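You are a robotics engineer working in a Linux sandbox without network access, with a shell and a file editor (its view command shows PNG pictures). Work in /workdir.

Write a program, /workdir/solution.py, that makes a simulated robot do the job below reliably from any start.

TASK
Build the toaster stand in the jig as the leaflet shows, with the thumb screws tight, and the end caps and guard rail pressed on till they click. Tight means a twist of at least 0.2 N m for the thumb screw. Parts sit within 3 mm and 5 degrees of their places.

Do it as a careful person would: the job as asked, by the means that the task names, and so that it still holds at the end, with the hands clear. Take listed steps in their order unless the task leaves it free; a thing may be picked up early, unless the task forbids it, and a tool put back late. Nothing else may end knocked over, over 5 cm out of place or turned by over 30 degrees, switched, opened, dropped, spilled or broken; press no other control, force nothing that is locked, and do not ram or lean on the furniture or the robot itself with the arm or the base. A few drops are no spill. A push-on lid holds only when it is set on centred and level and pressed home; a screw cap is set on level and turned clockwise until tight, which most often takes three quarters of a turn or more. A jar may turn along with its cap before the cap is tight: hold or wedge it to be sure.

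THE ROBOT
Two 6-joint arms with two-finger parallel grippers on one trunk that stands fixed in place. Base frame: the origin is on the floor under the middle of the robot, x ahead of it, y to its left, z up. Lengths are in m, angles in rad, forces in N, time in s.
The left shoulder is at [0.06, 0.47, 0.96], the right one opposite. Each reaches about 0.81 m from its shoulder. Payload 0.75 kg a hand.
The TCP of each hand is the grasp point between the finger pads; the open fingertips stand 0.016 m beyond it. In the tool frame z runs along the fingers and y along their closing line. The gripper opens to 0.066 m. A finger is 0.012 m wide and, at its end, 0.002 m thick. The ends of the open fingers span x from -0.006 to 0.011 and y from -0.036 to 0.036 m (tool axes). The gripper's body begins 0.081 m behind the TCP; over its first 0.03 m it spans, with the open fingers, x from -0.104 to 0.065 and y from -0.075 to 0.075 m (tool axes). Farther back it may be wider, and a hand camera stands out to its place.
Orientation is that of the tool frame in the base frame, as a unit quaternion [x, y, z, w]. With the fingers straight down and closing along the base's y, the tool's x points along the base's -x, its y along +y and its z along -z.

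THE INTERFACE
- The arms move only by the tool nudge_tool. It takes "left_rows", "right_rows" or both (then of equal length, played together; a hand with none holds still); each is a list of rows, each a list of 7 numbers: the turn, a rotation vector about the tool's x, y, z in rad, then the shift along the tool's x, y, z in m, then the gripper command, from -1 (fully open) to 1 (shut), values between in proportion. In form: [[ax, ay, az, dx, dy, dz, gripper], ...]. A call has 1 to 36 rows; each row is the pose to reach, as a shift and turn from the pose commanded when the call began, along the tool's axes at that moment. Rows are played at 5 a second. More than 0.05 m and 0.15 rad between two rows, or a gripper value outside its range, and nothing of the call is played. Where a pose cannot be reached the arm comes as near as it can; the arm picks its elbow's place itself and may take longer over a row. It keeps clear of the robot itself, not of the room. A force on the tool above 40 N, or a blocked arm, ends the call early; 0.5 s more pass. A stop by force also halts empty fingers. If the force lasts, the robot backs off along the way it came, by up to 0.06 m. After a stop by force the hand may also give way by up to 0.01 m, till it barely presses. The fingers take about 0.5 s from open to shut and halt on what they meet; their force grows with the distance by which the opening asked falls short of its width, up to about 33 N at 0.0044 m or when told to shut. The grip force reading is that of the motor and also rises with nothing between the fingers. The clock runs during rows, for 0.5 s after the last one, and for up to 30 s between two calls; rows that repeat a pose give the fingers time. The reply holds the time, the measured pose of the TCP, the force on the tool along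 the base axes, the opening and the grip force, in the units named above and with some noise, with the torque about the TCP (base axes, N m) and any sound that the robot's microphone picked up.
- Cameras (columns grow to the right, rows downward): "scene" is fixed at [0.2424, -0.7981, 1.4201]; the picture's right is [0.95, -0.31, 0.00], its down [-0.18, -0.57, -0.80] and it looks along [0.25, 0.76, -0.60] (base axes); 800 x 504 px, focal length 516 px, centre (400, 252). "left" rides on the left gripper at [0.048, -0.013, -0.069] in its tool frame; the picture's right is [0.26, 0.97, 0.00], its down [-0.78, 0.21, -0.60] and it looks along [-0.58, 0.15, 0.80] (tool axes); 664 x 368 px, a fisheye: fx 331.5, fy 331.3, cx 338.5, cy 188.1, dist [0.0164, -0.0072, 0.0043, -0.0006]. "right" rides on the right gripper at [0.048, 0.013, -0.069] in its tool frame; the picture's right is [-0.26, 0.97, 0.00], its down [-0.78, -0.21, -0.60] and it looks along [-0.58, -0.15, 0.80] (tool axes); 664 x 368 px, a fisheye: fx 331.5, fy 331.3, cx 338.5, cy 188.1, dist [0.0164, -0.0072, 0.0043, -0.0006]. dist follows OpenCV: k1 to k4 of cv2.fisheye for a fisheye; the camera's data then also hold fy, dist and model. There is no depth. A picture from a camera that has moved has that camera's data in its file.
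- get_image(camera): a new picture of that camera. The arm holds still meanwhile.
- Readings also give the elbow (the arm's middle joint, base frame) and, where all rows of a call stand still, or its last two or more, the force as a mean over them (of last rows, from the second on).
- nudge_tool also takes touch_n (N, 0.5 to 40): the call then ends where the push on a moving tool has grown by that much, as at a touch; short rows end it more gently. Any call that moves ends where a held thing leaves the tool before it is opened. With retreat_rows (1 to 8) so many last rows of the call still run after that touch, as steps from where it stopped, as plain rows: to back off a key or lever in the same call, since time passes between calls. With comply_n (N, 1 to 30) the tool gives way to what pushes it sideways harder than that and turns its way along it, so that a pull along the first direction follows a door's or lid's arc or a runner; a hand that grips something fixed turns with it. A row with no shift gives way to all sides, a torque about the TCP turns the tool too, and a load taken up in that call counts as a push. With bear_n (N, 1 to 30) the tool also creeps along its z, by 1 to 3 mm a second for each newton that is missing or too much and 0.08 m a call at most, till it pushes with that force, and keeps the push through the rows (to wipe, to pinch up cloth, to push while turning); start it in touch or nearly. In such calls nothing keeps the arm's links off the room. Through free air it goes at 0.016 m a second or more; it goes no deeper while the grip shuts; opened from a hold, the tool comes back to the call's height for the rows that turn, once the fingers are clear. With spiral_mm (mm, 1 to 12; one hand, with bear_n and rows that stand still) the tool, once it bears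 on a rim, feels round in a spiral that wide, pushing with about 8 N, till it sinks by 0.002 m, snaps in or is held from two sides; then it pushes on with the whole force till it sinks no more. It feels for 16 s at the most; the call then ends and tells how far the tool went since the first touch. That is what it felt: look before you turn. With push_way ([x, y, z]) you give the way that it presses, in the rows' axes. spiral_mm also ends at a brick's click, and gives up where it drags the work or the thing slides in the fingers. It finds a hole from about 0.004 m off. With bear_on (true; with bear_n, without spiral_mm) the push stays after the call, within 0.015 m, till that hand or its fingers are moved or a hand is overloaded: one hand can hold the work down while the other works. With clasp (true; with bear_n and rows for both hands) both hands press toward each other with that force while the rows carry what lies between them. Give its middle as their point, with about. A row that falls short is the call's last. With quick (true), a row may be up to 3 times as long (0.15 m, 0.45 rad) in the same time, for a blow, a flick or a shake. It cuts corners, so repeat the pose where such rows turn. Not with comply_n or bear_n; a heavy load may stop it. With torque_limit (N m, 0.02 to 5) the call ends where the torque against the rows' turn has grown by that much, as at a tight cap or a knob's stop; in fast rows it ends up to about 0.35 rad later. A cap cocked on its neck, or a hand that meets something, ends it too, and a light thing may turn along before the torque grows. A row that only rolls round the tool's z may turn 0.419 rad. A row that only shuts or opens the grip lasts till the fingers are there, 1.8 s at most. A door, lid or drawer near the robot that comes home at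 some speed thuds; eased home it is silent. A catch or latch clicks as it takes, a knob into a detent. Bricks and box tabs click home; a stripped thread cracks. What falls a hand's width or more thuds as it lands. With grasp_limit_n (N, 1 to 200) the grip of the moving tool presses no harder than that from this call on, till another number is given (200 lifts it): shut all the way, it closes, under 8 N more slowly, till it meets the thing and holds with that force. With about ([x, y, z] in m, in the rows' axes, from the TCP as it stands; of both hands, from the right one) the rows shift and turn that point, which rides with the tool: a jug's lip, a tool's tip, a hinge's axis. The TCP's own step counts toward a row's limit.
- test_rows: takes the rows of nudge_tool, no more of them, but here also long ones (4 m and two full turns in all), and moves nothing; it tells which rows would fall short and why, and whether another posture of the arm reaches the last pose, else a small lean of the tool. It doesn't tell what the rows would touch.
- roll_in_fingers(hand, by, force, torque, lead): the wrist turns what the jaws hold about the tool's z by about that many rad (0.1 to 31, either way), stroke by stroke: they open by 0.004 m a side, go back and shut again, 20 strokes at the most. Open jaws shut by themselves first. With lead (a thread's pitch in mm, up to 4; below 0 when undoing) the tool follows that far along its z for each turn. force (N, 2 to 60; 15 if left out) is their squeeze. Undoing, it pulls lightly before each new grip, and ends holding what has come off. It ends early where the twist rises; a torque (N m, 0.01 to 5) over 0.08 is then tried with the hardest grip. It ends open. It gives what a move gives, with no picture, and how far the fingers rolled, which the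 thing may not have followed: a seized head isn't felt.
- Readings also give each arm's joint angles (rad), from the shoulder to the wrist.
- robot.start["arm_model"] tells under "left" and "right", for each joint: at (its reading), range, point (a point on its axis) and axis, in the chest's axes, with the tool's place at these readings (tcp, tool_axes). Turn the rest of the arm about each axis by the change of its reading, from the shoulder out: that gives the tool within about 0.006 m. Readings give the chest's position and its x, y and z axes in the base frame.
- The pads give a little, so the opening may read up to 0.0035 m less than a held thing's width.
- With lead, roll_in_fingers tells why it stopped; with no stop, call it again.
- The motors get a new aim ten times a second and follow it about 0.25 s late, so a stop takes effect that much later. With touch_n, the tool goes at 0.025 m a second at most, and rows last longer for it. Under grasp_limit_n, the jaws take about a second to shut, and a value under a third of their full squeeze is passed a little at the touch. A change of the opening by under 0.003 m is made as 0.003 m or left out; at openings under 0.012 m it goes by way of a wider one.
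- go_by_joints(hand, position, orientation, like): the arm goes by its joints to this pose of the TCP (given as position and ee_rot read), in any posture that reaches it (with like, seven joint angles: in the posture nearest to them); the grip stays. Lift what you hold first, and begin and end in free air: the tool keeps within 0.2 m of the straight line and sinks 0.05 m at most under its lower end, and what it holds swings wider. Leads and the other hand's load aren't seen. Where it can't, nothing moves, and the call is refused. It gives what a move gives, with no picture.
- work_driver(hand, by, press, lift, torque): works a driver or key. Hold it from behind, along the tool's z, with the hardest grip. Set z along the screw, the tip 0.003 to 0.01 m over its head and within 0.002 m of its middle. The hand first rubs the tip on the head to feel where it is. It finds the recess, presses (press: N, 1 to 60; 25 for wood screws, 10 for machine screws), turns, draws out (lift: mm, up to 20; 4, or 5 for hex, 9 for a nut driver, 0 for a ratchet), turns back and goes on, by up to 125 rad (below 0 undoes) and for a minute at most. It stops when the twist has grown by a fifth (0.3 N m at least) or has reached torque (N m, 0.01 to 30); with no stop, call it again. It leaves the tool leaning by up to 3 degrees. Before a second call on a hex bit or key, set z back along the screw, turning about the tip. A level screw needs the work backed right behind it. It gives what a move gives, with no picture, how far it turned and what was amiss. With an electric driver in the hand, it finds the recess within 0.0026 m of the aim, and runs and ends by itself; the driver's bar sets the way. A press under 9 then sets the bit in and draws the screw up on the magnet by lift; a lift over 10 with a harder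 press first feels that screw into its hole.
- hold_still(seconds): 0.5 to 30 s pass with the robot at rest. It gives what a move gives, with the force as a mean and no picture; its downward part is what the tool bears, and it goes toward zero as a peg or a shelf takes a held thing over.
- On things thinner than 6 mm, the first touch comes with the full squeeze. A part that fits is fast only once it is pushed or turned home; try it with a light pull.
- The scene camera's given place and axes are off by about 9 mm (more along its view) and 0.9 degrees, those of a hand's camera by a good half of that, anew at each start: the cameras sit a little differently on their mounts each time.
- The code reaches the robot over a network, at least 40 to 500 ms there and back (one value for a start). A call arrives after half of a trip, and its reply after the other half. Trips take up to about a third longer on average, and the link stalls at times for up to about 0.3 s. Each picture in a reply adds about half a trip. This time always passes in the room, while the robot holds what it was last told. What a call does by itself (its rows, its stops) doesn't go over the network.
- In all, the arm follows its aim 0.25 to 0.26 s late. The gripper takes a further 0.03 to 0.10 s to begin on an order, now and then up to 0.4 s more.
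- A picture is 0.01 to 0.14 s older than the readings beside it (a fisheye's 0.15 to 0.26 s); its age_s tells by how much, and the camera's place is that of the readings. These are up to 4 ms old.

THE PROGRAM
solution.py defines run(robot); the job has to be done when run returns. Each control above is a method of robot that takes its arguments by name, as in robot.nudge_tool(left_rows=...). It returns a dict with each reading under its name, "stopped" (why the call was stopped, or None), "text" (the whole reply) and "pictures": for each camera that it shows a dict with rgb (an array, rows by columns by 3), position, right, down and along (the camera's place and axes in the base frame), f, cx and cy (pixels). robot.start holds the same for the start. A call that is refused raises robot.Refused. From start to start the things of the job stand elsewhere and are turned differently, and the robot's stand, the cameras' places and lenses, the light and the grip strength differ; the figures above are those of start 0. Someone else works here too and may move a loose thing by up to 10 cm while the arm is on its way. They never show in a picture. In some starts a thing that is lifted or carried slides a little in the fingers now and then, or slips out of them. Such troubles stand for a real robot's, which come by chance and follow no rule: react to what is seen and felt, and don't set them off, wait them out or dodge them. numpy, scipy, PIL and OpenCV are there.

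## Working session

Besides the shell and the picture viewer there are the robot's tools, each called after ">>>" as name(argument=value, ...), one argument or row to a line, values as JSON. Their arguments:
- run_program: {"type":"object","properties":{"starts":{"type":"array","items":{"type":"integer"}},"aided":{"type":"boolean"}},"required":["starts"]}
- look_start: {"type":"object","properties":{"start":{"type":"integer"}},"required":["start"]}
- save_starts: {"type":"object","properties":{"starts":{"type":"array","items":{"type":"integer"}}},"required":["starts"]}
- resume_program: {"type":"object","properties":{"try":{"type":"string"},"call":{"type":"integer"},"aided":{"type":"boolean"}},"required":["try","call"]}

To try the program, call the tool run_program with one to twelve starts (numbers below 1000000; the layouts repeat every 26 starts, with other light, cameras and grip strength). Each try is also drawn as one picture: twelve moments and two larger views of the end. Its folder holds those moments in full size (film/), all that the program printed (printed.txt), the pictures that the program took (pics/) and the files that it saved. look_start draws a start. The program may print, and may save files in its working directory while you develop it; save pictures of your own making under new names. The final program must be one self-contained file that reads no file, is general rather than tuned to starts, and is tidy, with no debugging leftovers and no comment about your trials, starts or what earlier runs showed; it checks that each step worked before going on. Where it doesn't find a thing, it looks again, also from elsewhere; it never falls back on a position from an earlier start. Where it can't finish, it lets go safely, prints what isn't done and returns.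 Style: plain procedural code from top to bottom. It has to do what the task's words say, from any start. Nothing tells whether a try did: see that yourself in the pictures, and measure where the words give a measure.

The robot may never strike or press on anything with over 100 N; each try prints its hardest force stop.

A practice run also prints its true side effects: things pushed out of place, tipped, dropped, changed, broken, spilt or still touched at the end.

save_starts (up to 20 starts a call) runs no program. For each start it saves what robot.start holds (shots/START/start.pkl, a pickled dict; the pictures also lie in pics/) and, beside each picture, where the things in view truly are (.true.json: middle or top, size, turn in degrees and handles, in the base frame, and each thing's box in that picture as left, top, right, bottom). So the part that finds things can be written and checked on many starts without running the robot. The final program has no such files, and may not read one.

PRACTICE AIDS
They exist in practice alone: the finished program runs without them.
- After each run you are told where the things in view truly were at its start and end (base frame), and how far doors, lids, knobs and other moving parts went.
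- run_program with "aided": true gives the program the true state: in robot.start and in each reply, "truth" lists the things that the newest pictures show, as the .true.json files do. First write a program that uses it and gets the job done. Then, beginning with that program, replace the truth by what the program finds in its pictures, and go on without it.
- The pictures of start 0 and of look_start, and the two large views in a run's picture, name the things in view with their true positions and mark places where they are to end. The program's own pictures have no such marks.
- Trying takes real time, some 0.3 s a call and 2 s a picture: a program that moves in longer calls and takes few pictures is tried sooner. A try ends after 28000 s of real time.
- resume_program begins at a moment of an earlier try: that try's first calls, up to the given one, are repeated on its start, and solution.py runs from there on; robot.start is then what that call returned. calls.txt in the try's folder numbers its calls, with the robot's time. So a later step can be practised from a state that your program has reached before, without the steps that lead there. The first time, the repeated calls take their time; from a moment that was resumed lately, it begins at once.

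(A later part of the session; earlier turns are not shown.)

```bash
cd /workdir; cat src/i_find.py src/j_grasp.py
```

```text
# ---------------------------------------------------------------- finding things

CUES = {"frame": ("dark",), "shelf": ("dark",), "brace": ("dark",), "rail": ("steel",), "cap": ("teal",),
        "screw": ("brass", "steel"), "hook": ("white", "steel"), "frame tray": ("wood",), "shelf tray": ("wood",),
        "small tray": ("wood",)}
COUNTS = {"frame": 2, "shelf": 1, "brace": 3, "rail": 1, "frame tray": 1, "shelf tray": 1, "small tray": 1, "cap": 4,
          "screw": 4, "hook": 5}
RESTS = {"hook": [np.eye(3), turn(np.pi * X), turn(83 * DEG * X), turn(-83 * DEG * X)],
         "screw": [np.eye(3), turn(np.pi * X), turn(69 * DEG * X)]}
RAISED = {"frame": 0.012, "shelf": 0.025, "brace": 0.03, "rail": 0.012, "cap": 0.04, "screw": 0.04, "hook": 0.04}
SMALL = ("cap", "screw", "hook")
TRAY_PLACES = {"cap": ("small tray", [(0, -32 - 42 * k, 8.5) for k in range(4)]),
               "screw": ("small tray", [(0, 153 - 46.3 * k, 22.8) for k in range(4)]),
               "hook": ("small tray", [(71.2, k * POCKET_PITCH, 58.6) for k in range(-2, 3)]),
               "brace": ("frame tray", [(0, 54 + 44 * k, 24) for k in range(3)]),
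               "rail": ("shelf tray", [(0, 143, 8.5)])}


def depths_of(view):
    """For every fourth pixel, how far the camera sees before a known thing is in the way; 0 on the arms."""
    height, width = view.rgb.shape[:2]
    grid = np.stack(np.meshgrid(np.arange(1.5, width, 4), np.arange(1.5, height, 4)), -1)
    eye, known, depths = view.pose[:3, 3], gather(obstacles([arm.held for arm in world.arms.values()], False)), []
    for pixels in np.array_split(grid.reshape(-1, 2), 12):
        rays, far = rays_of(view, pixels), np.full(len(pixels), 2.0)
        clear = in_picture(view, pixels, 0) & (crossings(eye, rays, far, view.hulls, 1.5 * MM) == 2)
        depths.append(clear * crossings(eye, rays, far, known, 0))
    return cv2.erode(np.concatenate(depths).reshape(grid.shape[:2]).astype(np.float32), np.ones((2, 2)))


def strange_edges(view):
    """How near each pixel is to an edge that no known thing accounts for."""
    edges, pieces = thin_edges(view).max(0).astype(np.float32) / 100, thing_hulls()
    for thing in world.things:
        line = outline(view, thing.form, place(thing), pieces, spacing=1)
        for pixel, normal in zip(line.pixels[::2], line.normal[::2]):
            along = 3 * np.array([-normal[1], normal[0]])
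            cv2.line(edges, np.round(pixel - along).astype(int), np.round(pixel + along).astype(int), 0, 5)
    return blurred(cv2.dilate(edges, np.ones((3, 3))), 1.2)


def field_of(views, tones, low, high, pitch):
    """In a box of cells, how surely each holds something of a tone: all views that have it in sight should agree."""
    axes = [np.arange(a, b + pitch, pitch, dtype=np.float32) for a, b in zip(low, high)]
    layer = np.stack(np.meshgrid(axes[0], axes[1], np.float32(0), indexing="ij"), -1)[:, :, 0]
    count = np.zeros((len(axes[2]), *layer.shape[:2]), np.float32)
    doubt = np.zeros((len(tones), *count.shape), np.float32)
    for view in views:
        refresh(view)
        depths = depths_of(view)
        images = [strange_edges(view) if tone == "steel" else tone_maps(view, 0)[TONES.index(tone)] * np.float32(0.01)
                  for tone in tones]
        eye, R = view.pose[:3, 3].astype(np.float32), view.pose[:3, :3].astype(np.float32)
        for k, z in enumerate(axes[2]):
            local = (layer - eye) @ R + z * R[2]
            pixels, distance = project(view, local), np.sqrt(np.einsum("ijk,ijk->ij", local, local))
            seen = distance < cv2.remap(depths, (pixels - 1.5) / 4, None, cv2.INTER_NEAREST) + MM
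            weight = (seen & (local[..., 2] > 0.03)) * np.minimum(1, 120 * pitch / distance)
            count[k] += weight
            for total, image in zip(doubt, images):
                total[k] += weight * (1 - cv2.remap(image, pixels, None, cv2.INTER_LINEAR))
    take_reading(world.reading)
    values = np.exp(-2.5 * (doubt + 0.3) / (count + 0.3))
    values[:, :, [0, -1]] = values[:, :, :, [0, -1]] = values[:, -1] = 0
    return Record(low=np.array(low, np.float32), pitch=pitch, values=dict(zip(tones, values)))


def cells_of(field, points):
    depth, length, width = next(iter(field.values.values())).shape
    x, y, z = (np.clip((points[..., k] - field.low[k]) / field.pitch + 0.5, 0, size - 1).astype(np.int32)
               for k, size in enumerate((length, width, depth)))
    return (z * length + x) * width + y


def probes_of(kind, tone):
    """Points just inside the pieces of a tone, and points just outside the shape."""
    form = FORMS[kind]
    own = (form.tone == TONES.index(tone)) & ((form.left[:, 2] + form.right[:, 2] > -0.5) | (kind in SMALL))
    points, outward = form.points[own], unit(form.left + form.right)[own]
    if tone == "wood":
        outward = unit(outward * (1, 1, 0))
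    inner = points - outward * {"steel": 1, "dark": 6, "wood": 8}.get(tone, 4) * MM
    outer = points + outward * (7 if kind in SMALL else 12) * MM
    outer = outer[gap_to(np.pad(outer, ((0, 0), (0, 1))), form, np.eye(4)) > 5 * MM]
    return scattered(inner, 40 // len(CUES[kind])), scattered(outer, 40 // len(CUES[kind]))


def proposals(kind, field):
    """Poses at which a field suggests the thing at rest near the field's floor, the best first."""
    probes = {tone: probes_of(kind, tone) for tone in CUES[kind]}
    anchors = probes[CUES[kind][0]][0]
    heat = field.values[CUES[kind][0]]
    around = cv2.blur(heat.reshape(-1, heat.shape[2]), (int(0.05 / field.pitch),) * 2).reshape(heat.shape)
    heat = (np.maximum(heat - 0.8 * around, 0) ** 2).astype(float).ravel() + 1e-12
    seeds = 60000
    z, x, y = np.unravel_index(RANDOM.choice(len(heat), seeds, p=heat / heat.sum()), around.shape)
    rests = np.array(RESTS.get(kind, [np.eye(3)]))
    R = spin(RANDOM.uniform(-np.pi, np.pi, seeds), 2) @ rests[RANDOM.integers(len(rests), size=seeds)]
    if kind in ("hook", "screw"):
        R[::2] = Rotation.random(seeds // 2, rng=RANDOM).as_matrix()
    p = field.low + field.pitch * np.column_stack([x, y, z])
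    p -= np.einsum("nij,nj->ni", R, anchors[RANDOM.integers(len(anchors), size=seeds)])
    middle, corners = FORMS[kind].points.mean(0), scattered(FORMS[kind].corners, 24)
    size = np.linalg.norm(FORMS[kind].points - middle, axis=1).max()
    tilt = {"hook": 0.7, "screw": 0.7, "cap": 0.2, "brace": 0.25}.get(kind, 0.0)
    for scale in np.append(np.geomspace(3, 0.4, 12) * field.pitch, 0):
        lowest = (R[:, 2] @ corners.T).min(1) + p[:, 2]
        p[:, 2] += np.clip(lowest, TABLE, max(field.low[2] - 2 * MM, TABLE) + RAISED.get(kind, 0)) - lowest
        score = np.zeros(len(p))
        for part in np.array_split(np.arange(len(p)), len(p) // 5000 + 1):
            turns, shifts = np.swapaxes(R[part], 1, 2).astype(np.float32), p[part, None].astype(np.float32)
            for tone, (inner, outer) in probes.items():
                values = field.values[tone].ravel()
                inner, outer = inner @ turns + shifts, outer @ turns + shifts
                score[part] += values[cells_of(field, inner)].mean(1) - values[cells_of(field, outer)].mean(1)
        centres, order = p + R @ middle, np.argsort(-score)[:20000]
        cells = np.column_stack([centres / 0.02, R[:, :, 0] * 1.2 * (kind != "screw"), R[:, :, 2] * 1.2])
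        best = order[np.sort(np.unique(np.round(cells[order]), axis=0, return_index=True)[1])][:200]
        R, p, centres, score = R[best], p[best], centres[best], score[best]
        if scale:
            noise = RANDOM.normal(size=(16 * len(best), 6)) * scale * RANDOM.uniform(0.2, 1, (16 * len(best), 1))
            noise[:len(best)] = 0
            R = Rotation.from_rotvec(noise[:, :3] * (tilt, tilt, 1) / size).as_matrix() @ np.tile(R, (16, 1, 1))
            p = np.tile(centres, (16, 1)) + noise[:, 3:] * (1, 1, 0.6) - R @ middle
    return [(pose(*both), value / len(probes)) for both, value in zip(zip(p, R), score)]


def apart_from(A, B):
    """How far two poses of a small thing are apart, whatever its turn about its own axis."""
    return norm(A[:3, 3] - B[:3, 3]) + 0.015 * norm(A[:3, 2] - B[:3, 2])


def joined(*records):
    return Record(**{name: np.concatenate([getattr(record, name) for record in records]) for name in vars(records[0])})


def middle_of(form, T):
    return carry(T, (form.low + form.high) / 2)


def best_views(kind, views, T, count):
    """The views that show most of a thing at this pose."""
    pieces = joined(gather([(FORMS[kind], T)]), thing_hulls())
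    shown = [len(outline(view, FORMS[kind], T, pieces, view.hulls, 8).index) for view in views]
    return [views[k] for k in np.argsort(shown)[::-1][:count] if shown[k] > 3]


def try_pose(kind, views, T, slacks=(4.0, 1.0)):
    """Lay a thing on the edges of the pictures near a pose; gives the pose, how well it fits and its merit."""
    form, blockers = FORMS[kind], thing_hulls()
    size = np.ptp(form.corners, axis=0).max() / 2
    for slack in slacks:
        angle = slack * MM / size / DEG * (1.5 if kind in SMALL else 1)
        level = 1 if kind in SMALL or kind == "brace" else 0.1
        M = step_at(middle_of(form, T), T[:3, 3])
        spread = size_of((angle * level, angle * level, angle), (slack, slack, 0.1 if "tray" in kind else slack))
        step, _, fit, count = lay_on(views, form, T, M @ spread @ M.T, joined(gather([(form, T)]), blockers))
        T = moved(T, step)
    usual = kind == "cap" and T[2, 2] > 0.95 or any(apart_from(T, seat) < 3 * MM for seat in seats_of(kind))
    return Record(pose=T, fit=fit, count=count, merit=(fit - 0.5 + 0.12 * usual) * count)


def overlap(kind, T):
    """The share of a thing's outline that would lie inside other things."""
    balls = placed_balls(T, FORMS[kind].balls)
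    gaps = [gap_to(balls, thing.form, place(thing)) - (4 if thing.kind == kind else -2) * MM for thing in world.things]
    return float((np.min([*gaps, balls[:, 2] - TABLE + 3 * MM], 0) < 0).mean())


def seats_of(kind):
    """Where the trays have places for things of a kind."""
    tray, places = TRAY_PLACES.get(kind, (None, []))
    return [place(each) @ pose(np.multiply(at, MM)) for each in things_of(tray) for at in places]


def variants(kind, T):
    """Poses in which a thing looks much as in this one."""
    if kind in ("frame", "shelf"):
        return [T @ pose(R=turn(np.pi * Z))]
    if "tray" in kind:
        return [turned(T, np.pi * Z, middle_of(FORMS[kind], T))]
    if kind == "cap":
        quarters = [X, -X, Y, -Y, 2 * X]
        return [turned(T, T[:3, :3] @ axis * np.pi / 2, middle_of(FORMS[kind], T)) for axis in quarters]
    return []


def rough_score(kind, views, T, blockers):
    """How well a pose, or one within some millimetres of it, lies on the pictures' edges."""
    pieces, score = joined(gather([(FORMS[kind], T)]), blockers), 0
    shifts = 2.5 * MM * np.array(list(itertools.product((0, -1, 1), repeat=3)))
    for view in views:
        line = outline(view, FORMS[kind], T, pieces, view.hulls, 5)
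        score += map_score(view, line, line.pixels + np.tensordot(shifts, line.slope, (1, 2)), 2) - 0.15 * len(line.index)
    return np.max(score)


def best_pose(kind, views, poses, count, likely=()):
    """Of several poses of a thing at one place, the one that fits the pictures best; the likely ones are all tried."""
    views, blockers = best_views(kind, views, poses[0], 4), thing_hulls()
    poses = sorted(poses, key=lambda T: -rough_score(kind, views, T, blockers) + 200 * overlap(kind, T))
    tried = [try_pose(kind, views, T) for T in poses[:count]] + [try_pose(kind, views, T, (1.2,)) for T in likely]
    best = max(tried, key=lambda each: each.merit * (overlap(kind, each.pose) < 0.15))
    return max([best] + [try_pose(kind, views, T, (2, 1)) for T in variants(kind, best.pose)], key=lambda each: each.merit)


def blank(field, form, T):
    """Take a thing out of a field."""
    hot = np.flatnonzero(np.maximum.reduce(list(field.values.values())) > 0.15)
    z, x, y = np.unravel_index(hot, next(iter(field.values.values())).shape)
    balls = np.column_stack([field.low + field.pitch * np.column_stack([x, y, z]), 0 * x])
    for part in np.array_split(np.arange(len(hot)), len(hot) // 20000 + 1):
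        inside = hot[part][gap_to(balls[part], form, T) < max(2 * field.pitch, 4 * MM)]
        for values in field.values.values():
            values.ravel()[inside] = 0.1


def judged(kind, found, field):
    found.good = found.fit > 0.62 and found.count > (40 if kind in SMALL else 200) and overlap(kind, found.pose) < 0.15
    if found.good:
        blank(field, FORMS[kind], found.pose)
    return found


def next_find(kind, views, field, likely=()):
    """The thing that the field suggests most, laid on the pictures' edges; None if it suggests nothing."""
    suggested = [(T, score) for T, score in proposals(kind, field)[:80] if score > 0.08 and overlap(kind, T) < 0.3]
    if not suggested:
        return None
    head = FORMS[kind].middles[0] if kind in SMALL else FORMS[kind].points.mean(0)
    poses, likely = ([T for T in some if norm(carry(T, head) - carry(suggested[0][0], head)) < 0.016]
                     for some in ([T for T, _ in suggested], [*seats_of(kind), *likely]))
    found = best_pose(kind, views, poses[:40 if kind in SMALL else 6], {"hook": 4, "screw": 3}.get(kind, 1), likely)
    if not judged(kind, found, field).good:
        blank(field, FORMS[kind], suggested[0][0])
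    return found


def take_in(kind, views, field):
    """Add the missing things of a kind to what is known, as far as they are found; gives the doubtful finds."""
    doubtful, usual = [], [] if kind in SMALL else seats_of(kind)
    while len(things_of(kind)) < COUNTS[kind] and len(doubtful) < 5:
        found = judged(kind, best_pose(kind, views, [usual.pop()], 1), field) if usual else next_find(kind, views, field)
        if found is None:
            break
        if DEBUG: DEBUG(kind, found, found.good)  #D
        if not found.good:
            doubtful.append(found)
            continue
        level = 3 if kind in SMALL else 1 if kind == "brace" else 0.3
        thing = add_thing(kind, found.pose, size_of((level, level, 3 if kind in SMALL else 1), 2))
        for view in best_views(kind, views, found.pose, 4):
            measure(view, thing, thing.form, place(thing), thing_hulls())
        take_reading(world.reading)
    return doubtful
DEBUG = None  #D


# ---------------------------------------------------------------- choosing grips

MARGINS = (0.009, 0.005)
BACK_OFF = 0.04
PICK_LIFTS = {"frame": 0.04, "brace": 0.035, "shelf": 0.04, "screw": 0.035, "cap": 0.03, "rail": 0.04, "hook": 0.035}
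GRIPS = {}


def pinches(centre, closing, approach, width, tilts, depths, cost=0.0):
    """Grips across a place of a thing (mm), leaning by each tilt about the closing line, either way round."""
    found = []
    for tilt, side, depth in itertools.product(tilts, SIDES, depths):
        R = axes_from(turn(closing * tilt * DEG) @ approach, side * closing)
        found.append((pose((centre - R @ (3, 0, depth)) * MM, R), width * MM, cost + 0.012 * max(depth - 6, 0) ** 2))
    return found


def pinches_of(kind):
    fan, half, ring = range(-90, 91, 10), range(-60, 61, 15), range(-180, 180, 10)
    if kind == "frame":
        top = [pinches((x, 0, 162.5), Y, -Z, 15, fan, [3]) for x in range(-60, 61, 15)]
        return top + [pinches((x, 0, 162.5), Z, y * Y, 15, half, [3], 0.5) for x in (-65, -22, 22, 65) for y in SIDES]
    if kind == "brace":
        return [pinches((x, 0, 0), turn(X * roll * DEG) @ Y, turn(X * roll * DEG) @ -Z,
                        15 * (np.cos(roll * DEG) + abs(np.sin(roll * DEG))), half, [6, 10], 1.0 * (roll != 0))
                for x in range(-60, 61, 20) for roll in (-55, -45, -35, 0, 35, 45, 55)]
    if kind == "shelf":
        rims = [pinches((x, 0, z), X, -Z, width, half, [9], 0.15 * (z - 13))
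                for x, width in ((-97.3, 14.6), (91, 2)) for z in (13, 14, 15)]
        return rims + [pinches((-86, 0, 9), Z, X, 18, half, [0])]
    if kind == "rail":
        return [pinches((x, 0, 61), turn(X * roll * DEG) @ Y, turn(X * roll * DEG) @ -Z, 6, half, [6])
                for x in range(-60, 61, 30) for roll in range(-90, 91, 15)]
    if kind == "screw":
        return [pinches((0, 0, 21), turn(Z * a * DEG) @ X, -Z, 25.2, range(-180, 180, 10), [6, 10]) for a in range(0, 180, 15)]
    if kind == "cap":
        sides = [pinches((0, 0, 10), axis, -Z, 21.8, ring, [8, 11]) for axis in (X, Y)]
        return sides + [pinches((0, 0, 9), Z, X, 18, range(0, 360, 15), [9], 1.0)]
    head = [pinches((-5, 0, 7), axis, -Z, width, ring, [9, 11, 13]) for axis, width in ((X, 19.2), (Y, 13.8))]
    shank = [pinches((-11, 0, -25), turn(Z * a * DEG) @ X, -Z, 3, range(0, 360, 20), [13], 1.5) for a in range(0, 180, 30)]
    return head + shank + [pinches((-17, 0, -38), Y, Z, 3, range(0, 360, 15), [9], 1.0)]


def grips_of(kind):
    """The poses of the tool on a thing, in the thing's axes, with their widths and how little each is liked."""
    if kind not in GRIPS:
        tools, widths, costs = map(np.array, zip(*itertools.chain(*pinches_of(kind))))
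        clear = np.ones(len(tools), bool)
        for arm, back in itertools.product(world.arms.values(), (0, 0.012, 0.025)):
            balls = hand_at(arm, backed(tools, back), widths + 2 * MARGINS[-1])
            clear &= gap_to(balls.reshape(-1, 4), FORMS[kind], np.eye(4)).reshape(len(tools), -1).min(1) > 1.5 * MM
        GRIPS[kind] = Record(tools=tools[clear], widths=widths[clear], costs=costs[clear])
    return GRIPS[kind]


def backed(T, distance):
    return T @ pose((0, 0, -distance))


def raised(T, height):
    return pose(height * Z) @ T


def hand_at(arm, tools, openings):
    """The balls of a hand for many poses, each with its own opening."""
    balls = placed_balls(tools, hand_balls(arm, 0))
    sides = np.repeat([0.5, -0.5, 0], [len(FINGER_BALLS), len(FINGER_BALLS), len(body_balls(1))])
    balls[..., :3] += sides[:, None] * (tools[:, :3, 1] * openings[:, None])[:, None]
    return balls


def reach_cost(arm, mass, *stages):
    """How hard it is for an arm to take a load through poses that lie near each other; infinite if it can't."""
    q = joints_for(arm, np.array(stages), true_shoulder(arm)) - arm.errors[OFFSETS]
    room = leeway(q).min(0)
    cost = 0.6 * ramp(room, 0.3, 0) ** 2 + 1.2 * ramp(q[0, ..., 2], 1.2, 0.42) ** 2 + 0.5 * ramp(q[0, ..., 4], 0.6, 0.15)
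    cost += 5 * ramp(q[0, ..., 2] - least_bend(mass), 0.2, -0.5) ** 2
    return np.where((room > 0.04) & (np.ptp(q, axis=0).max(-1) < 1), cost, np.inf)


def room_cost(arm, tools, widths, lift, placed):
    """How tight it is for the hand to get to these poses and lift from them, and the margin to open the fingers by."""
    def gap(chosen, poses, openings):
        return np.concatenate([room_gap(hand_at(arm, poses[part], openings[part]), placed)
                               for part in np.array_split(chosen, len(chosen) // 300 + 1)])

    costs, gaps = np.full((len(MARGINS), len(tools)), np.inf), np.full((len(MARGINS), len(tools)), -1.0)
    free = np.arange(len(tools))
    for k in reversed(range(len(MARGINS))):
        gaps[k, free] = gap(free, tools, widths + 2 * MARGINS[k])
        free = free[gaps[k, free] > 0]
    free = np.nonzero(gaps[-1] > 0)[0]
    if len(free):
        links = chain(arm, joints_for(arm, tools[free], true_shoulder(arm)), true_shoulder(arm))
        others = [room_gap(link_balls(links), placed) - 8 * MM]
        others += [gap(free, backed(tools, back), widths + 2 * MARGINS[-1]) for back in (0.012, 0.025, BACK_OFF)]
        others += [gap(free, raised(tools, share * lift), widths) for share in (0.5, 1)]
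        gaps[:, free] = np.minimum(gaps[:, free], np.min(others, 0))
        costs = np.where(gaps > 0.3 * MM, 2.5 * ramp(gaps, 7 * MM, 0) ** 2 + 0.3 * ramp(gaps, 0.025, 0), np.inf)
    costs[-1] += 0.3
    return costs.min(0), np.array(MARGINS)[costs.argmin(0)]


def costs_at(arm, thing, grips, poses, lift, chosen=None):
    """For each pose of a thing and each grip, how hard it is to take it or leave it there, and the fingers' margin."""
    poses = np.array(poses)[:, None]
    tools = poses @ grips.tools
    costs = reach_cost(arm, thing.mass, tools, raised(tools, lift), backed(tools, BACK_OFF))
    costs += weight_cost(thing, poses, grips.tools)
    if chosen is not None:
        costs[:, ~chosen] = np.inf
    margins, (i, k) = np.zeros(costs.shape), np.nonzero(costs < 9)
    if len(i):
        keys = np.round(np.column_stack([tools[i, k, :3].reshape(-1, 12), grips.widths[k]]) * 2000 + 0.123)
        _, first, same = np.unique(keys, axis=0, return_index=True, return_inverse=True)
        room, margin = room_cost(arm, tools[i, k][first], grips.widths[k][first], lift, obstacles([thing]))
        margins[i, k] = margin[same]
        costs[i, k] += room[same]
    return np.where(margins > 0, costs, np.inf), margins


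def some_of(costs, count):
    """A mixed choice of the cheaper grips, as a mask."""
    chosen = np.zeros(len(costs), bool)
    chosen[np.argsort(costs - RANDOM.gumbel(size=len(costs)))[:count]] = True
    return chosen & np.isfinite(costs)


def hands_apart(giver, taker, grips, a, b):
    """For pairs of grips on one thing, how near the two hands come to each other."""
    sets = []
    for arm, chosen in ((giver, a), (taker, b)):
        openings = grips.widths[chosen] + 2 * MARGINS[-1]
        balls = hand_at(arm, grips.tools[chosen], openings - MARGINS[-1])[:, ::2]
        sets.append((balls, hand_at(arm, backed(grips.tools[chosen], 0.015), openings)[:, 1::2]))
    ours, theirs = (np.concatenate(pair, 1).astype(np.float32) for pair in sets)
    flat = theirs.reshape(-1, 4)
    return np.array([((cdist(flat[:, :3], balls[:, :3]) - balls[:, 3]).min(1) - flat[:, 3]).reshape(len(b), -1).min(1)
                     for balls in ours])


def hand_over_plan(thing, grips, giver, start, end):
    """The cheapest way to pass a thing to the other hand: its cost, both grips' numbers and the pose in the air."""
    taker = other_arm(giver)
    a, b = (np.nonzero(some_of(costs, 45))[0] for costs in (start, end))
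    if not len(a) or not len(b):
        return np.inf, None, None, None
    gaps = hands_apart(giver, taker, grips, a, b)
    pairs = start[a, None] + end[b] + np.where(gaps > 3 * MM, 2 * ramp(gaps, 0.025, 0) ** 2, np.inf)
    poses = np.tile(np.eye(4), (600, 1, 1, 1))
    lean = RANDOM.normal(size=(600, 3)) * (1, 1, 0) * (0.8 if thing.mass < 0.08 else 0.1)
    poses[:, 0, :3, :3] = Rotation.from_rotvec(lean).as_matrix() @ spin(RANDOM.uniform(-np.pi, np.pi, 600), 2)
    poses[:, 0, :3, 3] = RANDOM.uniform((0.33, -0.15, 0.9), (0.52, 0.15, 1.15), (600, 3))
    poses[:, 0, :3, 3] -= poses[:, 0, :3, :3] @ grips.tools[a, :3, 3].mean(0)
    poses = poses[room_gap(placed_balls(poses[:, 0], thing.form.balls), obstacles([thing])) > 0.03]
    ours, theirs = (reach_cost(arm, thing.mass, poses @ tools, backed(poses @ tools, BACK_OFF))
                    + weight_cost(thing, poses, tools) for arm, tools in ((giver, grips.tools[a]), (taker, grips.tools[b])))
    total = pairs + ours[:, :, None] + theirs[:, None] + 2 * poses[:, :, 2, 3, None] - 2
    for h, i, k in zip(*np.unravel_index(np.argsort(total, None)[:300:3], total.shape)):
        if np.isfinite(total[h, i, k]):
            balls = [arm_balls(arm, true_links(arm, readings_for(arm, poses[h, 0] @ grips.tools[n])), 0.03)
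                     for arm, n in ((giver, a[i]), (taker, b[k]))]
            forearms = min(ball_gap(balls[0][-6:], balls[1]), ball_gap(balls[1][-6:], balls[0]))
            if min(forearms, room_gap(np.vstack(balls), obstacles([thing]))) > 0.025:
                return total[h, i, k], a[i], b[k], poses[h, 0]
    return np.inf, None, None, None


def stations_for(thing):
    """Poses in which a small thing can be left on the shelf, to be taken anew."""
    shelves = [shelf for shelf in things_of("shelf") if shelf.done]
    rests = {"cap": [np.eye(3), turn(np.pi / 2 * X), turn(-np.pi / 2 * X), turn(np.pi / 2 * Y), turn(-np.pi / 2 * Y)],
             "hook": RESTS["hook"][2:], "screw": [turn(69 * DEG * axis) for axis in (X, Y, -X, -Y)]}.get(thing.kind, [])
    poses = []
    for shelf, rest, y, yaw in itertools.product(shelves, rests, (-0.06, 0.06), range(0, 360, 30)):
        T = pose(R=turn(yaw * DEG * Z) @ rest)
        T[:2, 3] = (-0.03, y) - middle_of(thing.form, T)[:2]
        T[2, 3] = 0.004 - carry(T, thing.form.corners)[:, 2].min()
        poses.append(place(shelf) @ T)
    return [T for T in poses if room_gap(placed_balls(T, thing.form.balls), obstacles([thing, *shelves])) > 0.015]


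def plan_move(thing, goals, shunned=()):
    """The next leg of the easiest way of a thing to one of its goals, or None: two grips and what lies between."""
    grips, arms, holder = grips_of(thing.kind), list(world.arms.values()), in_hand(thing)
    if holder:
        grips = joined(Record(tools=inverse(thing.pose)[None], widths=[holder.width], costs=[holder.grip_cost]), grips)
    starts, ends, plans = {}, {}, []
    for arm in arms:
        if holder:
            costs = np.where((np.arange(len(grips.costs)) == 0) & (arm is holder), 0, np.inf)[None]
            margins = np.full(costs.shape, MARGINS[-1])
        else:
            costs, margins = costs_at(arm, thing, grips, [place(thing)], PICK_LIFTS[thing.kind])
        for grip in shunned:
            costs += 2 * ramp(np.abs(grips.tools - grip.tool)[:, :3, :3].max((1, 2)), 0.6, 0) * (grip.arm is arm and not holder)
        starts[arm.name] = Record(costs=costs[0] + grips.costs, margins=margins[0])
        costs, margins = costs_at(arm, thing, grips, goals, DEPTHS[thing.kind] + 0.012)
        ends[arm.name] = Record(costs=costs.min(0) + 2 * grips.costs, goals=costs.argmin(0), margins=margins)

    def grip(arm, k, margin):
        return Record(arm=arm, tool=grips.tools[k], width=grips.widths[k], cost=grips.costs[k], margin=margin)

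    def add_plan(way, cost, arm, k, last_arm, last, between=None, margin=None):
        goal = ends[last_arm.name].goals[last]
        plans.append(Record(way=way, cost=cost, first=grip(arm, k, starts[arm.name].margins[k]), between=between, goal=goal,
                            last=grip(last_arm, last, margin or ends[last_arm.name].margins[goal, last])))

    def good_enough():
        return min(plan.cost for plan in plans) < 2.5 + 2 * bool(holder)

    for arm in arms:
        total = starts[arm.name].costs + ends[arm.name].costs - grips.costs
        add_plan("direct", total.min(), arm, total.argmin(), arm, total.argmin())
    for arm in [] if good_enough() else arms:
        cost, a, b, T = hand_over_plan(thing, grips, arm, starts[arm.name].costs, ends[other_arm(arm).name].costs)
        if T is not None:
            add_plan("hand over", cost + (3 if thing.kind in SMALL else 1.5), arm, a, other_arm(arm), b, T)
    stations = [] if good_enough() else stations_for(thing)
    if stations:
        onward = np.min([(costs_at(arm, thing, grips, stations, 0.03, some_of(ends[arm.name].costs, 25))[0]
                          + ends[arm.name].costs).min(1) for arm in arms], 0)
        stations = [stations[k] for k in np.argsort(onward)[:30]]
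        for arm in arms:
            costs, margins = costs_at(arm, thing, grips, stations, 0.03, some_of(starts[arm.name].costs, 40))
            total = 0.5 * costs + starts[arm.name].costs + np.sort(onward)[:30, None]
            s, k = np.unravel_index(total.argmin(), total.shape)
            add_plan("put down", total[s, k] + 1, arm, k, arm, k, stations[s], margins[s, k])
    best = min(plans, key=lambda plan: plan.cost)
    return best if np.isfinite(best.cost) else None
```

```bash
cd /workdir; cat src/l_hands.py devx.py lg.py solution.py
```

```text
# ---------------------------------------------------------------- taking and leaving

def landmarks():
    return [thing for thing in world.things if thing.kind not in SMALL and not in_hand(thing)]


def look_at(camera, *things):
    """Take a picture and fit the large things and these to it; gives the view."""
    return look(camera, [*(other for other in landmarks() if not any(other is thing for thing in things)), *things])


def shows(view, thing, least_fit=0.55):
    fit, count = view.fits[thing.name]
    return fit >= least_fit and count >= 12


def doubt_between(thing, other, points):
    """How unsure the places of some of a thing's points are, sideways, as seen from another body."""
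    T, rates = place(thing), rates_between(thing, other)
    sideways = [(step_at(T[:3, 3], point) @ rates)[3:5] for point in carry(T, points)]
    return max(np.sqrt(np.linalg.eigvalsh(J @ world.spread @ J.T)[-1]) for J in sideways)


def unsettle(thing, turn_deg, shift_mm):
    """A thing at rest may have been pushed about a little."""
    loosen(thing, size_of((0.15 * turn_deg, 0.15 * turn_deg, turn_deg), (shift_mm, shift_mm, 0.15 * shift_mm)),
           middle_of(thing.form, place(thing)))


def let_slip(thing, turn_deg, shift_mm):
    """A held thing may have turned about the closing line and slid between the pads."""
    tool = place(thing.parent)
    spread = size_of((0.4 * turn_deg, turn_deg, 0.4 * turn_deg), (shift_mm, 0.3 * shift_mm, shift_mm))
    loosen(thing, both(tool[:3, :3]) @ spread @ both(tool[:3, :3]).T, carry(tool, (0.003, 0, 0.006)))


def clear_away(arm):
    """Get an idle arm out of the way."""
    if not arm.held:
        park(arm)


def go_to(arm, T):
    """Travel to a pose; if the other arm is in the way, it makes room."""
    q = readings_for(arm, T)
    if leeway(q) < -0.05:
        return False
    other = other_arm(arm)
    if not other.held and ball_gap(arm_balls(arm, true_links(arm, q), 0.05), arm_balls(other, true_links(other), 0.05)) < FAR:
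        park(other)
    if travel(arm, q, ((0.025, 400), (0.013, 1200))):
        return True
    clear_away(other)
    return travel(arm, q, ((0.013, 1200), (0.008, 2400)))


def holds(arm):
    return arm.opening > 0.6 * arm.width - 2.5 * MM and not arm.opening > 1.45 * arm.width + 3 * MM


def close_on(thing, grip):
    """Go for a thing and shut the fingers on it; gives what went wrong, or None."""
    arm, pads = grip.arm, [(0.003, 0, 0.008)]
    arm.grip = grip_for(grip.width + 2 * grip.margin)
    if not go_to(arm, backed(place(thing) @ grip.tool, BACK_OFF)):
        return "no way there"
    if in_hand(thing):
        let_slip(thing, 1.5, 1.5)
    else:
        unsettle(thing, 1.5 if thing.kind in SMALL else 0.4, 1.5)
    view = look_at(arm.name, thing)
    trace("pre-grasp", thing.name, view.fits[thing.name], snap(view))  #D
    if not shows(view, thing) and view.fits[thing.name][1] >= 12:
        return "not there"
    for back, tolerance in ((0.02, 1.5 * MM), (0, 1.2 * MM)):
        target = backed(place(thing) @ grip.tool, back)
        if not bring(arm, target, pads, target[:3, 2], tolerance, 3):
            break
        if back:
            view = look_at(arm.name, thing)
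            trace("near", view.fits[thing.name], snap(view))  #D
    else:
        set_grip(arm, 1.0)
        arm.width, arm.grip_cost = grip.width, grip.cost
        trace("shut", arm.opening / MM, "of", grip.width / MM)  #D
        if holds(arm):
            return None
    let_go(arm, grip.width + 2 * grip.margin)
    return "missed"


def note_held(arm, thing, grip):
    """The fingers have drawn the thing between them."""
    attach(thing, arm)
    arm.held, wanted = thing, inverse(grip.tool)
    let_slip(thing, 1.5, 1)
    pad = np.array([0.003, 0, 0.006])
    step = step_at(thing.pose[:3, 3], pad) @ step_between(thing.pose, wanted)
    rates = np.zeros((3, len(world.spread)))
    rates[:, thing.slot] = step_at(thing.pose[:3, 3], pad)[[0, 2, 4]]
    world.spread[thing.slot, thing.slot] += np.diag([step[0], 0, step[2], 0, step[4], 0]) ** 2
    learn(rates, step[[0, 2, 4]], np.diag([1.5 * DEG, 1.5 * DEG, 0.5 * MM]) ** 2)


def let_go(arm, opening, parent=None, spread=None):
    """Open the fingers and back off along them."""
    thing = arm.held
    if thing:
        attach(thing, parent)
        loosen(thing, size_of(1.5, 1.5) if spread is None else spread, middle_of(thing.form, place(thing)))
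    arm.held = None
    set_grip(arm, grip_for(opening))
    glide(arm, backed(arm.pose, BACK_OFF))


def way_out(thing):
    """The first shift that lifts a thing most freely from among the others."""
    ways = [Z] + [unit((np.cos(a), np.sin(a), rise)) for rise in (2, 0.8) for a in np.arange(8) * np.pi / 4]
    arm, placed = in_hand(thing), obstacles([thing])
    balls = np.vstack([placed_balls(place(thing), thing.form.balls), placed_balls(arm.pose, hand_balls(arm, arm.opening))])
    before = room_gap(balls[:, None], placed)
    steps = np.linspace(0.15, 1, 7) * PICK_LIFTS[thing.kind]
    rubbing = [np.maximum(np.minimum(before, 2 * MM) - room_gap((balls + np.append(way, 0) * steps[:, None, None])[:, :, None], placed),
                          0).max(1).sum() + 0.01 * (1 - way[2]) for way in ways]
    return ways[int(np.argmin(rubbing))] * PICK_LIFTS[thing.kind] if thing.kind in ("hook", "screw") else Z * PICK_LIFTS[thing.kind]


def see_held(arm):
    """Find how the held thing sits in the fingers."""
    for turn_deg, shift_mm in ((1.5, 1.5), (6, 5)):
        let_slip(arm.held, turn_deg, shift_mm)
        view = look_at(arm.name, arm.held)
        trace("held", view.fits[arm.held.name], in_hand_text(arm), snap(view))  #D
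        if shows(view, arm.held) or view.fits[arm.held.name][1] < 12:
            return True
    return False


def pick_up(thing, grip):
    """Gives what went wrong, or None."""
    arm = grip.arm
    trouble = close_on(thing, grip)
    if trouble:
        return trouble
    thing.home = place(thing)
    note_held(arm, thing, grip)
    glide(arm, shifted(arm.pose, way_out(thing)), speed=0.25)
    trace("lifted", arm.opening / MM, "miss", arm.miss * 1000)  #D
    for other in world.things:
        if not other.done and other is not thing and norm(middle_of(other.form, place(other)) - thing.home[:3, 3]) < 0.2:
            unsettle(other, 0.3, 0.7)
    if not holds(arm):
        let_go(arm, grip.width + 2 * grip.margin)
        return "lost"
    see_held(arm)
    return None


def carry_to(arm, T):
    return go_to(arm, T @ inverse(arm.held.pose)) and holds(arm)


def pass_over(thing, plan):
    """Pass a thing from one hand to the other in the air; gives what went wrong, or None."""
    giver, taker = plan.first.arm, plan.last.arm
    if not carry_to(giver, plan.between):
        return "no way there"
    see_held(giver)
    grip = Record(**{**vars(plan.last), "margin": MARGINS[thing.kind in SMALL]})
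    trouble = close_on(thing, grip)
    if trouble:
        return trouble
    giver.held = None
    set_grip(giver, grip_for(giver.width + 2 * grip.margin))
    note_held(taker, thing, grip)
    glide(giver, backed(giver.pose, BACK_OFF))
    park(giver)
    see_held(taker)
    return None


def put_down(arm, T, margin):
    """Leave the held thing at rest in a pose; gives what went wrong, or None."""
    thing = arm.held
    if not carry_to(arm, raised(T, 0.03)):
        return "no way there"
    see_held(arm)
    bring(arm, raised(T, 0.008) @ inverse(thing.pose), thing.pose[None, :3, 3], -Z, 2 * MM, 2)
    glide(arm, raised(T, -0.001) @ inverse(thing.pose), free=False)
    let_go(arm, arm.width + 2 * margin, spread=size_of(4, 2))
    return None


# ---------------------------------------------------------------- fitting a part into its seat

def gauge(arm, seat, least):
    """Look, also with the other hand, until it is sure enough how the held part stands to its seat."""
    thing, other, eyes = arm.held, other_arm(arm), []
    tips = np.multiply(TIPS[thing.kind], MM)
    see_held(arm)
    for count in range(3):
        trace("doubt", doubt_between(thing, seat.base, tips) / MM)  #D
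        if count >= least and doubt_between(thing, seat.base, tips) < 0.6 * MM:
            break
        points = np.vstack([carry(place(thing), tips), carry(raised(goal_of(seat), DEPTHS[thing.kind]), tips)])
        near, far = (0.1, 0.22) if thing.kind in SMALL else (0.2, 0.38)
        if go_to_see(other, points, near, far, eyes, 10 * DEG):
            view = look_at(other.name, thing)
            trace("observer", view.fits[thing.name], view.fits[seat.base.name], in_hand_text(arm), snap(view))  #D
            eyes.append(view.pose[:3, 3])


def height_over(thing, goal):
    tips = np.multiply(TIPS[thing.kind], MM)
    return carry(inverse(goal) @ place(thing), tips)[:, 2].mean() - tips[:, 2].mean()


def wiggle(arm, target, radius, twist=0.0):
    """Go round a pose in a widening and narrowing spiral."""
    size = np.sin(np.linspace(0.25, 1, 24) * np.pi)
    around = np.arange(24) * np.pi / 4
    poses = [turned(shifted(target, radius * s * np.array([np.cos(a), np.sin(a), 0])), twist * s * np.sin(0.6 * a) * Z)
             for s, a in zip(size, around)]
    follow(arm, readings_for(arm, poses), free=False)


def sink(arm, seat, turns):
    """Lower the held part into its seat; False if it stays on top."""
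    thing, depth = arm.held, DEPTHS[seat.kind]
    goal = goal_of(seat, turns)
    tips = carry(thing.pose, np.multiply(TIPS[thing.kind], MM))

    def tool_at(height):
        return raised(goal, height) @ inverse(thing.pose)

    bring(arm, tool_at(depth + 0.004), tips, -Z, 0.9 * MM, 5)
    height = depth + 0.004
    while height > SUNK[seat.kind]:
        lower = max(height - (0.01 if height > depth else 0.008), SUNK[seat.kind])
        glide(arm, tool_at(lower), start=tool_at(height), speed=0.15, free=False)
        height = lower
        trace("sink", height / MM, "is", height_over(thing, goal) / MM, off_target(arm, tool_at(height), tips, -Z)[0] / MM, arm.opening / MM)  #D
        for radius in (2.5 * MM, 4.5 * MM, None):
            if height_over(thing, goal) < max(height, 0) + 3 * MM:
                break
            if radius is None:
                return False
            wiggle(arm, tool_at(height), radius, 0.3 * radius / max(np.ptp(tips, axis=0).max() / 2, 0.02))
            trace("wiggled", height_over(thing, goal) / MM)  #D
    return True


SUNK = {"frame": -0.003, "brace": -0.003, "shelf": -0.003, "screw": 0.003, "cap": 0.002, "rail": 0.002, "hook": -0.002}


def mount(plan):
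    """Bring the held part into its seat and leave it there; gives what went wrong, or None."""
    arm, seat = plan.last.arm, plan.seat
    thing, hover = arm.held, DEPTHS[seat.kind] + 0.012
    if not carry_to(arm, raised(goal_of(seat, plan.turns), hover)):
        return "no way there"
    mark_point("hover")  #D
    for attempt in range(4):
        gauge(arm, seat, 1 if attempt or thing.kind not in SMALL else 0)
        if sink(arm, seat, plan.turns):
            break
        glide(arm, raised(goal_of(seat, plan.turns), hover) @ inverse(thing.pose), free=False)
        if not holds(arm):
            return "lost"
    else:
        return "stuck"
    glide(arm, arm.pose, free=False)
    let_go(arm, arm.width + 2 * plan.last.margin, seat.base)
    view = look_at(arm.name, thing)
    trace("left", view.fits[thing.name], step_between(goal_of(seat, plan.turns), place(thing)) * np.repeat([1 / DEG, 1 / MM], 3), snap(view))  #D
    seat.thing, thing.done = thing, True
    return None
# dev helpers, exec'd after final.py
import pickle,time,sys,json
np.set_printoptions(precision=3,suppress=True,linewidth=200)
class Rec:
    def __init__(s,robot,out='calls.pkl'):
        s.r=robot;s.start=robot.start;s.Refused=robot.Refused;s.f=open(out,'wb');s.n=0;s.truth=robot.start.get('truth');s.put(('start',{},dict(robot.start)))
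    def put(s,x): pickle.dump(x,s.f);s.f.flush()
    def __getattr__(s,k):
        def f(**kw):
            s.n+=1;Rec.beat=time.time()
            r=getattr(s.r,k)(**kw);s.put((k,kw,dict(r)));s.last=r;Rec.beat=time.time()
            if r.get('stopped') or 'heard' in r.get('text',''): trace('!!',k,r.get('stopped'),[l for l in r['text'].split('\n') if 'heard' in l])
            if r.get('truth'): s.truth=r['truth']
            return r
        return f
def load_calls(run):
    f=open(run if run.endswith('pkl') else f'/workdir/runs/{run}/calls.pkl','rb');out=[]
    while True:
        try: out.append(pickle.load(f))
        except EOFError: return out
def notes(r): return [l for l in r['text'].split('\n') if not any(k in l for k in('_position','_ee_rot','force:','_torque','_opening','angles','_elbow','chest','time:','allow'))]
def rz(a): return turn(Z*a*DEG)
def tool(az=0,tilt=0,roll=0): return rz(az)@turn(-Y*tilt*DEG)@np.diag([-1.,1,-1])@rz(-roll)
def truth_things(truth):
    ts=truth['things'] if isinstance(truth,dict) else truth
    return ts
def shots_truth(s):
    out={}
    for c in ('scene','left','right'):
        for t in json.load(open(f'/workdir/shots/{s%26}/pics/000_{c}.true.json'))['things']: out[(t['name'],tuple(t['centre']))]=t
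    return sorted(out.values(),key=lambda t:(t['name'],t['centre'][1]))
def init_truth(ts,small=True):
    sp=size_of((.05,.05,.5),(.5,.5,.2));tr=size_of((.05,.05,1),(3,3,.1))
    by=lambda n:[t for t in ts if t['name']==n]
    t=by('assembly jig')[0];jig=add_thing('jig',pose((*t['centre'][:2],.74),rz(t['yaw']%180-90)),size_of((.01,.01,.3),(.3,.3,.05)))
    fs=sorted(by('side frame'),key=lambda t:-t['centre'][1])
    add_thing('frame tray',pose((*fs[0]['centre'][:2],.74),rz(fs[0]['yaw']-90)),tr)
    for t in fs: add_thing('frame',pose((*t['centre'][:2],.7484),rz(t['yaw']-90))@pose((0,-.009,0)),size_of(.5,(.5,.5,.2)))
    for t in by('cross brace'): add_thing('brace',pose(t['centre'],rz(t['yaw'])),size_of((.3,.3+t['tilt'],.5),.5))
    t=by('steel shelf')[0];add_thing('shelf tray',pose((*t['centre'][:2],.74),rz(t['yaw'])),tr)
    add_thing('shelf',pose((*t['centre'][:2],.7605),rz(t['yaw']+90))@pose((.0065,0,0)),sp)
    for t in by('guard rail'): add_thing('rail',pose((*t['centre'][:2],.7485),rz(t['yaw'])),size_of(1,.5))
    c=by('end cap')+by('thumb screw')
    tray=add_thing('small tray',jig.pose@pose((-.242,0,0)),size_of((.05,.05,3),(10,15,.1)))
    if small:
        for t in by('utensil hook'):
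            if t['tilt']<5: add_thing('hook',pose(t['centre'],rz(t['yaw']+90))@pose((.014,0,.015)),size_of(2,1))
        for t in by('thumb screw'):
            if t['tilt']<5: add_thing('screw',pose(t['centre'])@pose((0,0,-.0075)),size_of(1,1))
        for t in by('end cap'):
            if t['tilt']<5: add_thing('cap',pose(t['centre'],rz(t['yaw']+90))@pose((0,0,-.0095)),size_of(1,1))
    world.walls=[(shape([box(300,0,140,260,0,330,'plain')]),jig.pose.copy())]
def overlay(view,things=None,sc=1.4,hands=False,text=''):
    im=np.ascontiguousarray((255*(view.rgb[:,:,::-1]/255.)**.7).astype(np.uint8));im=cv2.resize(im,None,fx=sc,fy=sc,interpolation=cv2.INTER_CUBIC)
    hul=thing_hulls()
    L=[outline(view,t.form,place(t),hul,view.hulls,5) for t in (things or world.things)]
    if view.camera in world.arms: L+=[outline(view,FINGER_LINES[s],finger_place(world.arms[view.camera],s),spacing=6) for s in SIDES]
    for l in L:
        for u,r in zip(l.pixels,l.rim): cv2.circle(im,(int((u[0]+.5)*sc*4-2),int((u[1]+.5)*sc*4-2)),3,(0,255,0) if r else (0,0,255),-1,cv2.LINE_AA,2)
    if hands:
        for a in world.arms.values():
            if a.name!=view.camera:
                for b in arm_balls(a,true_links(a),a.opening):
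                    u=pixels_of(view,b[:3]);d=b[:3]-view.pose[:3,3]
                    if d@view.pose[:3,2]>.02: cv2.circle(im,(int(u[0]*sc),int(u[1]*sc)),int(b[3]/norm(d)*view.focal[0]*sc),(255,128,0),1,cv2.LINE_AA)
    cv2.putText(im,text,(5,20),0,.6,(255,0,255),2)
    return im
def sheet(ims,out='/workdir/v/c.png',cols=2):
    ims=[cv2.resize(i,(int(ims[0].shape[0]*i.shape[1]/i.shape[0]),ims[0].shape[0])) if i.shape!=ims[0].shape else i for i in ims];w=max(i.shape[1] for i in ims)
    ims=[np.pad(i,((0,0),(0,w-i.shape[1]),(0,0))) for i in ims]
    while len(ims)%cols: ims.append(ims[0]*0)
    cv2.imwrite(out,np.vstack([np.hstack(ims[i:i+cols]) for i in range(0,len(ims),cols)]))
def errs(a):
    e=a.errors;return f'off {e[:6]/DEG} give {e[6:12]/DEG} shift {e[12:15]/MM} drift {e[15:18]/DEG} {e[18:]/MM}'
def which_start():
    import os,re
    return int(re.search(r'start(\d+)',os.getcwd()).group(1))

def watchdog(seconds,idle=240):
    import threading,faulthandler
    t0=time.time()
    def w():
        while True:
            time.sleep(2)
            if time.time()-t0>seconds or time.time()-Rec.beat>idle:
                print('WATCHDOG',time.time()-t0,flush=True);faulthandler.dump_traceback(file=sys.__stderr__);os._exit(3)
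    Rec.beat=time.time();threading.Thread(target=w,daemon=True).start()

# ---- logging, snapshots, checkpoints
import os
def _f(x):
    if isinstance(x,(float,np.floating)): return '%.2f'%x if abs(x)<10 else '%.1f'%x
    if isinstance(x,np.ndarray): return '['+' '.join('%.1f'%v for v in x.ravel())+']'
    if isinstance(x,(tuple,list)): return '('+' '.join(map(_f,x))+')'
    return str(x)
T0=time.time();LOG=None
def trace(*a):
    global LOG
    if LOG is None: LOG=open('log.txt','w')
    r=world.robot;LOG.write('%d %.0f/%.0f %s\n'%(getattr(r,'n',0),time.time()-T0,time.process_time(),' '.join(map(_f,a))));LOG.flush()
def snap(view):
    n=getattr(world.robot,'n',0);os.makedirs('snap',exist_ok=True)
    cv2.imwrite('snap/%d.jpg'%n,overlay(view,text=str(n)),[cv2.IMWRITE_JPEG_QUALITY,88]);return ''
def in_hand_text(arm):
    t=arm.held;G=inverse(t.pose)
    if not hasattr(t,'G0') or t.G0[0] is not arm: t.G0=(arm,t.pose.copy())
    s=step_at(t.G0[1][:3,3],np.array([.003,0,.006]))@step_between(t.G0[1],t.pose);return _f(np.r_[s[:3]/DEG,s[3:]/MM])+' op %.1f'%(arm.opening/MM)
def grip_text(g,P):
    T=P@g.tool;z=T[:3,2];return '%s t%.0f az%.0f m%.0f %s'%(g.arm.name[0],np.arccos(-z[2])/DEG,np.arctan2(z[1],z[0])/DEG,g.margin/MM,np.round(g.tool[:3,3]/MM).astype(int))
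def plan_text(th,p):
    return '%s %.2f %s -> %s %s'%(p.way,p.cost,grip_text(p.first,place(th)),grip_text(p.last,p.between if p.way=='put down' else goal_of(p.seat,p.turns)),getattr(getattr(p,'seat',None),'name',''))
def _forms(): return {**{('F',k):v for k,v in FORMS.items()},('R',):world.robot}
def mark_point(label=''):
    r=world.robot
    if not isinstance(r,Rec): return
    ids={id(v):k for k,v in _forms().items()}
    class P(pickle.Pickler):
        def persistent_id(s,o): return ids.get(id(o))
    os.makedirs('ck',exist_ok=True);rd=world.reading;world.reading={k:v for k,v in rd.items() if k!='pictures'}
    with open('ck/%d.pkl'%r.n,'wb') as f: P(f).dump(vars(world))
    trace('CK',label)
def resume(robot,run,call):
    fs=_forms();fs[('R',)]=robot
    class U(pickle.Unpickler):
        def persistent_load(s,k): return fs[tuple(k)]
    vars(world).update(U(open(f'/workdir/runs/{run}/ck/{call}.pkl','rb')).load())
    if robot is not None: robot.n=call
def DEBUG(kind,e,good): trace('find',kind,'*' if good else '-',middle_of(FORMS[kind],e.pose)*1000,'tilt',np.arccos(e.pose[2,2])/DEG,'fit',e.fit)

def rd(arm,label=''):
    r=world.reading;n=arm.name
    trace(label,'p',arm.pose[:3,3]*1000,'F',np.array(r.get(n+'_mean force',r[n+'_force'])),'T*10',np.array(r[n+'_wrist_torque'])*10,'op',arm.opening*1000,'ff',r[n+'_finger_force'],'lag',(arm.aim-arm.q)*1000)
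_resume=resume
def resume(robot,run,call):
    _resume(robot,run,call)
    for t in world.things: t.mass=MASSES.get(t.kind,.02)
# lg.py RUN n1 n2 ... : sheet of snaps
import sys,cv2,numpy as np
ims=[cv2.imread(f'/workdir/runs/{sys.argv[1]}/snap/{n}.jpg') for n in sys.argv[2:]]
ims=[cv2.resize(i,(930,515)) for i in ims if i is not None]
if len(ims)>6: ims=[cv2.resize(i,(640,354),interpolation=cv2.INTER_AREA) for i in ims]
c=2 if len(ims)<=6 else 3
while len(ims)%c: ims.append(ims[0]*0)
cv2.imwrite('/workdir/v/c.png',np.vstack([np.hstack(ims[i:i+c]) for i in range(0,len(ims),c)]))
exec(open('/workdir/final.py').read());exec(open('/workdir/devx.py').read())
def run(robot):
    watchdog(1500);robot=Rec(robot);resume(robot,'014_start10',166)
    build('screw');mark_point('end')
```

```bash
cd /workdir; cat runs/018_start10/log.txt; python lg.py 018_start10 174 176 177 180; ls runs/018_start10 runs/018_start10/film
```

```text
166 0/1 CK shelf
166 0/1 PLAN shelf 1 hand over 4.98 l t15 az1 m9 [91 -1 23] -> r t90 az-15 m9 [-85   3   9] shelf
168 5/1 pre-grasp shelf 1 (0.85 222) 
169 6/1 bring 0.30 -0.77
170 8/1 near (0.83 227) 
171 9/1 bring 0.87 0.28
172 11/1 shut 2.70 of 2.00
173 14/1 lifted 5.00 miss [-0.4 4.0 -10.7 4.6 0.1 -4.3]
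174 16/2 held (0.67 107) [0.0 0.0 0.0 0.0 0.0 0.0] op 5.0 
174 16/2 CK shelf
174 16/2 PLAN shelf 1 hand over 3.71 l t15 az-1 m5 [92 -3 23] -> r t90 az-15 m9 [-85   3   9] shelf
176 25/2 held (0.50 135) [0.0 -0.0 0.0 0.0 -0.0 -0.0] op 4.3 
177 27/2 held (0.99 34) [0.2 0.4 0.4 -0.0 0.1 -0.2] op 4.3 
180 38/3 pre-grasp shelf 1 (0.36 353) 
180 38/3 TROUBLE not there
180 38/3 CK end
runs/018_start10:
calls.pkl
calls.txt
ck
film
film.png
log.txt
pics
printed.txt
snap
solution.py

runs/018_start10/film:
00_390s.png
01_390s.png
02_390s.png
03_411s.png
04_411s.png
05_411s.png
06_411s.png
07_411s.png
08_411s.png
09_421s.png
10_421s.png
11_421s.png
```

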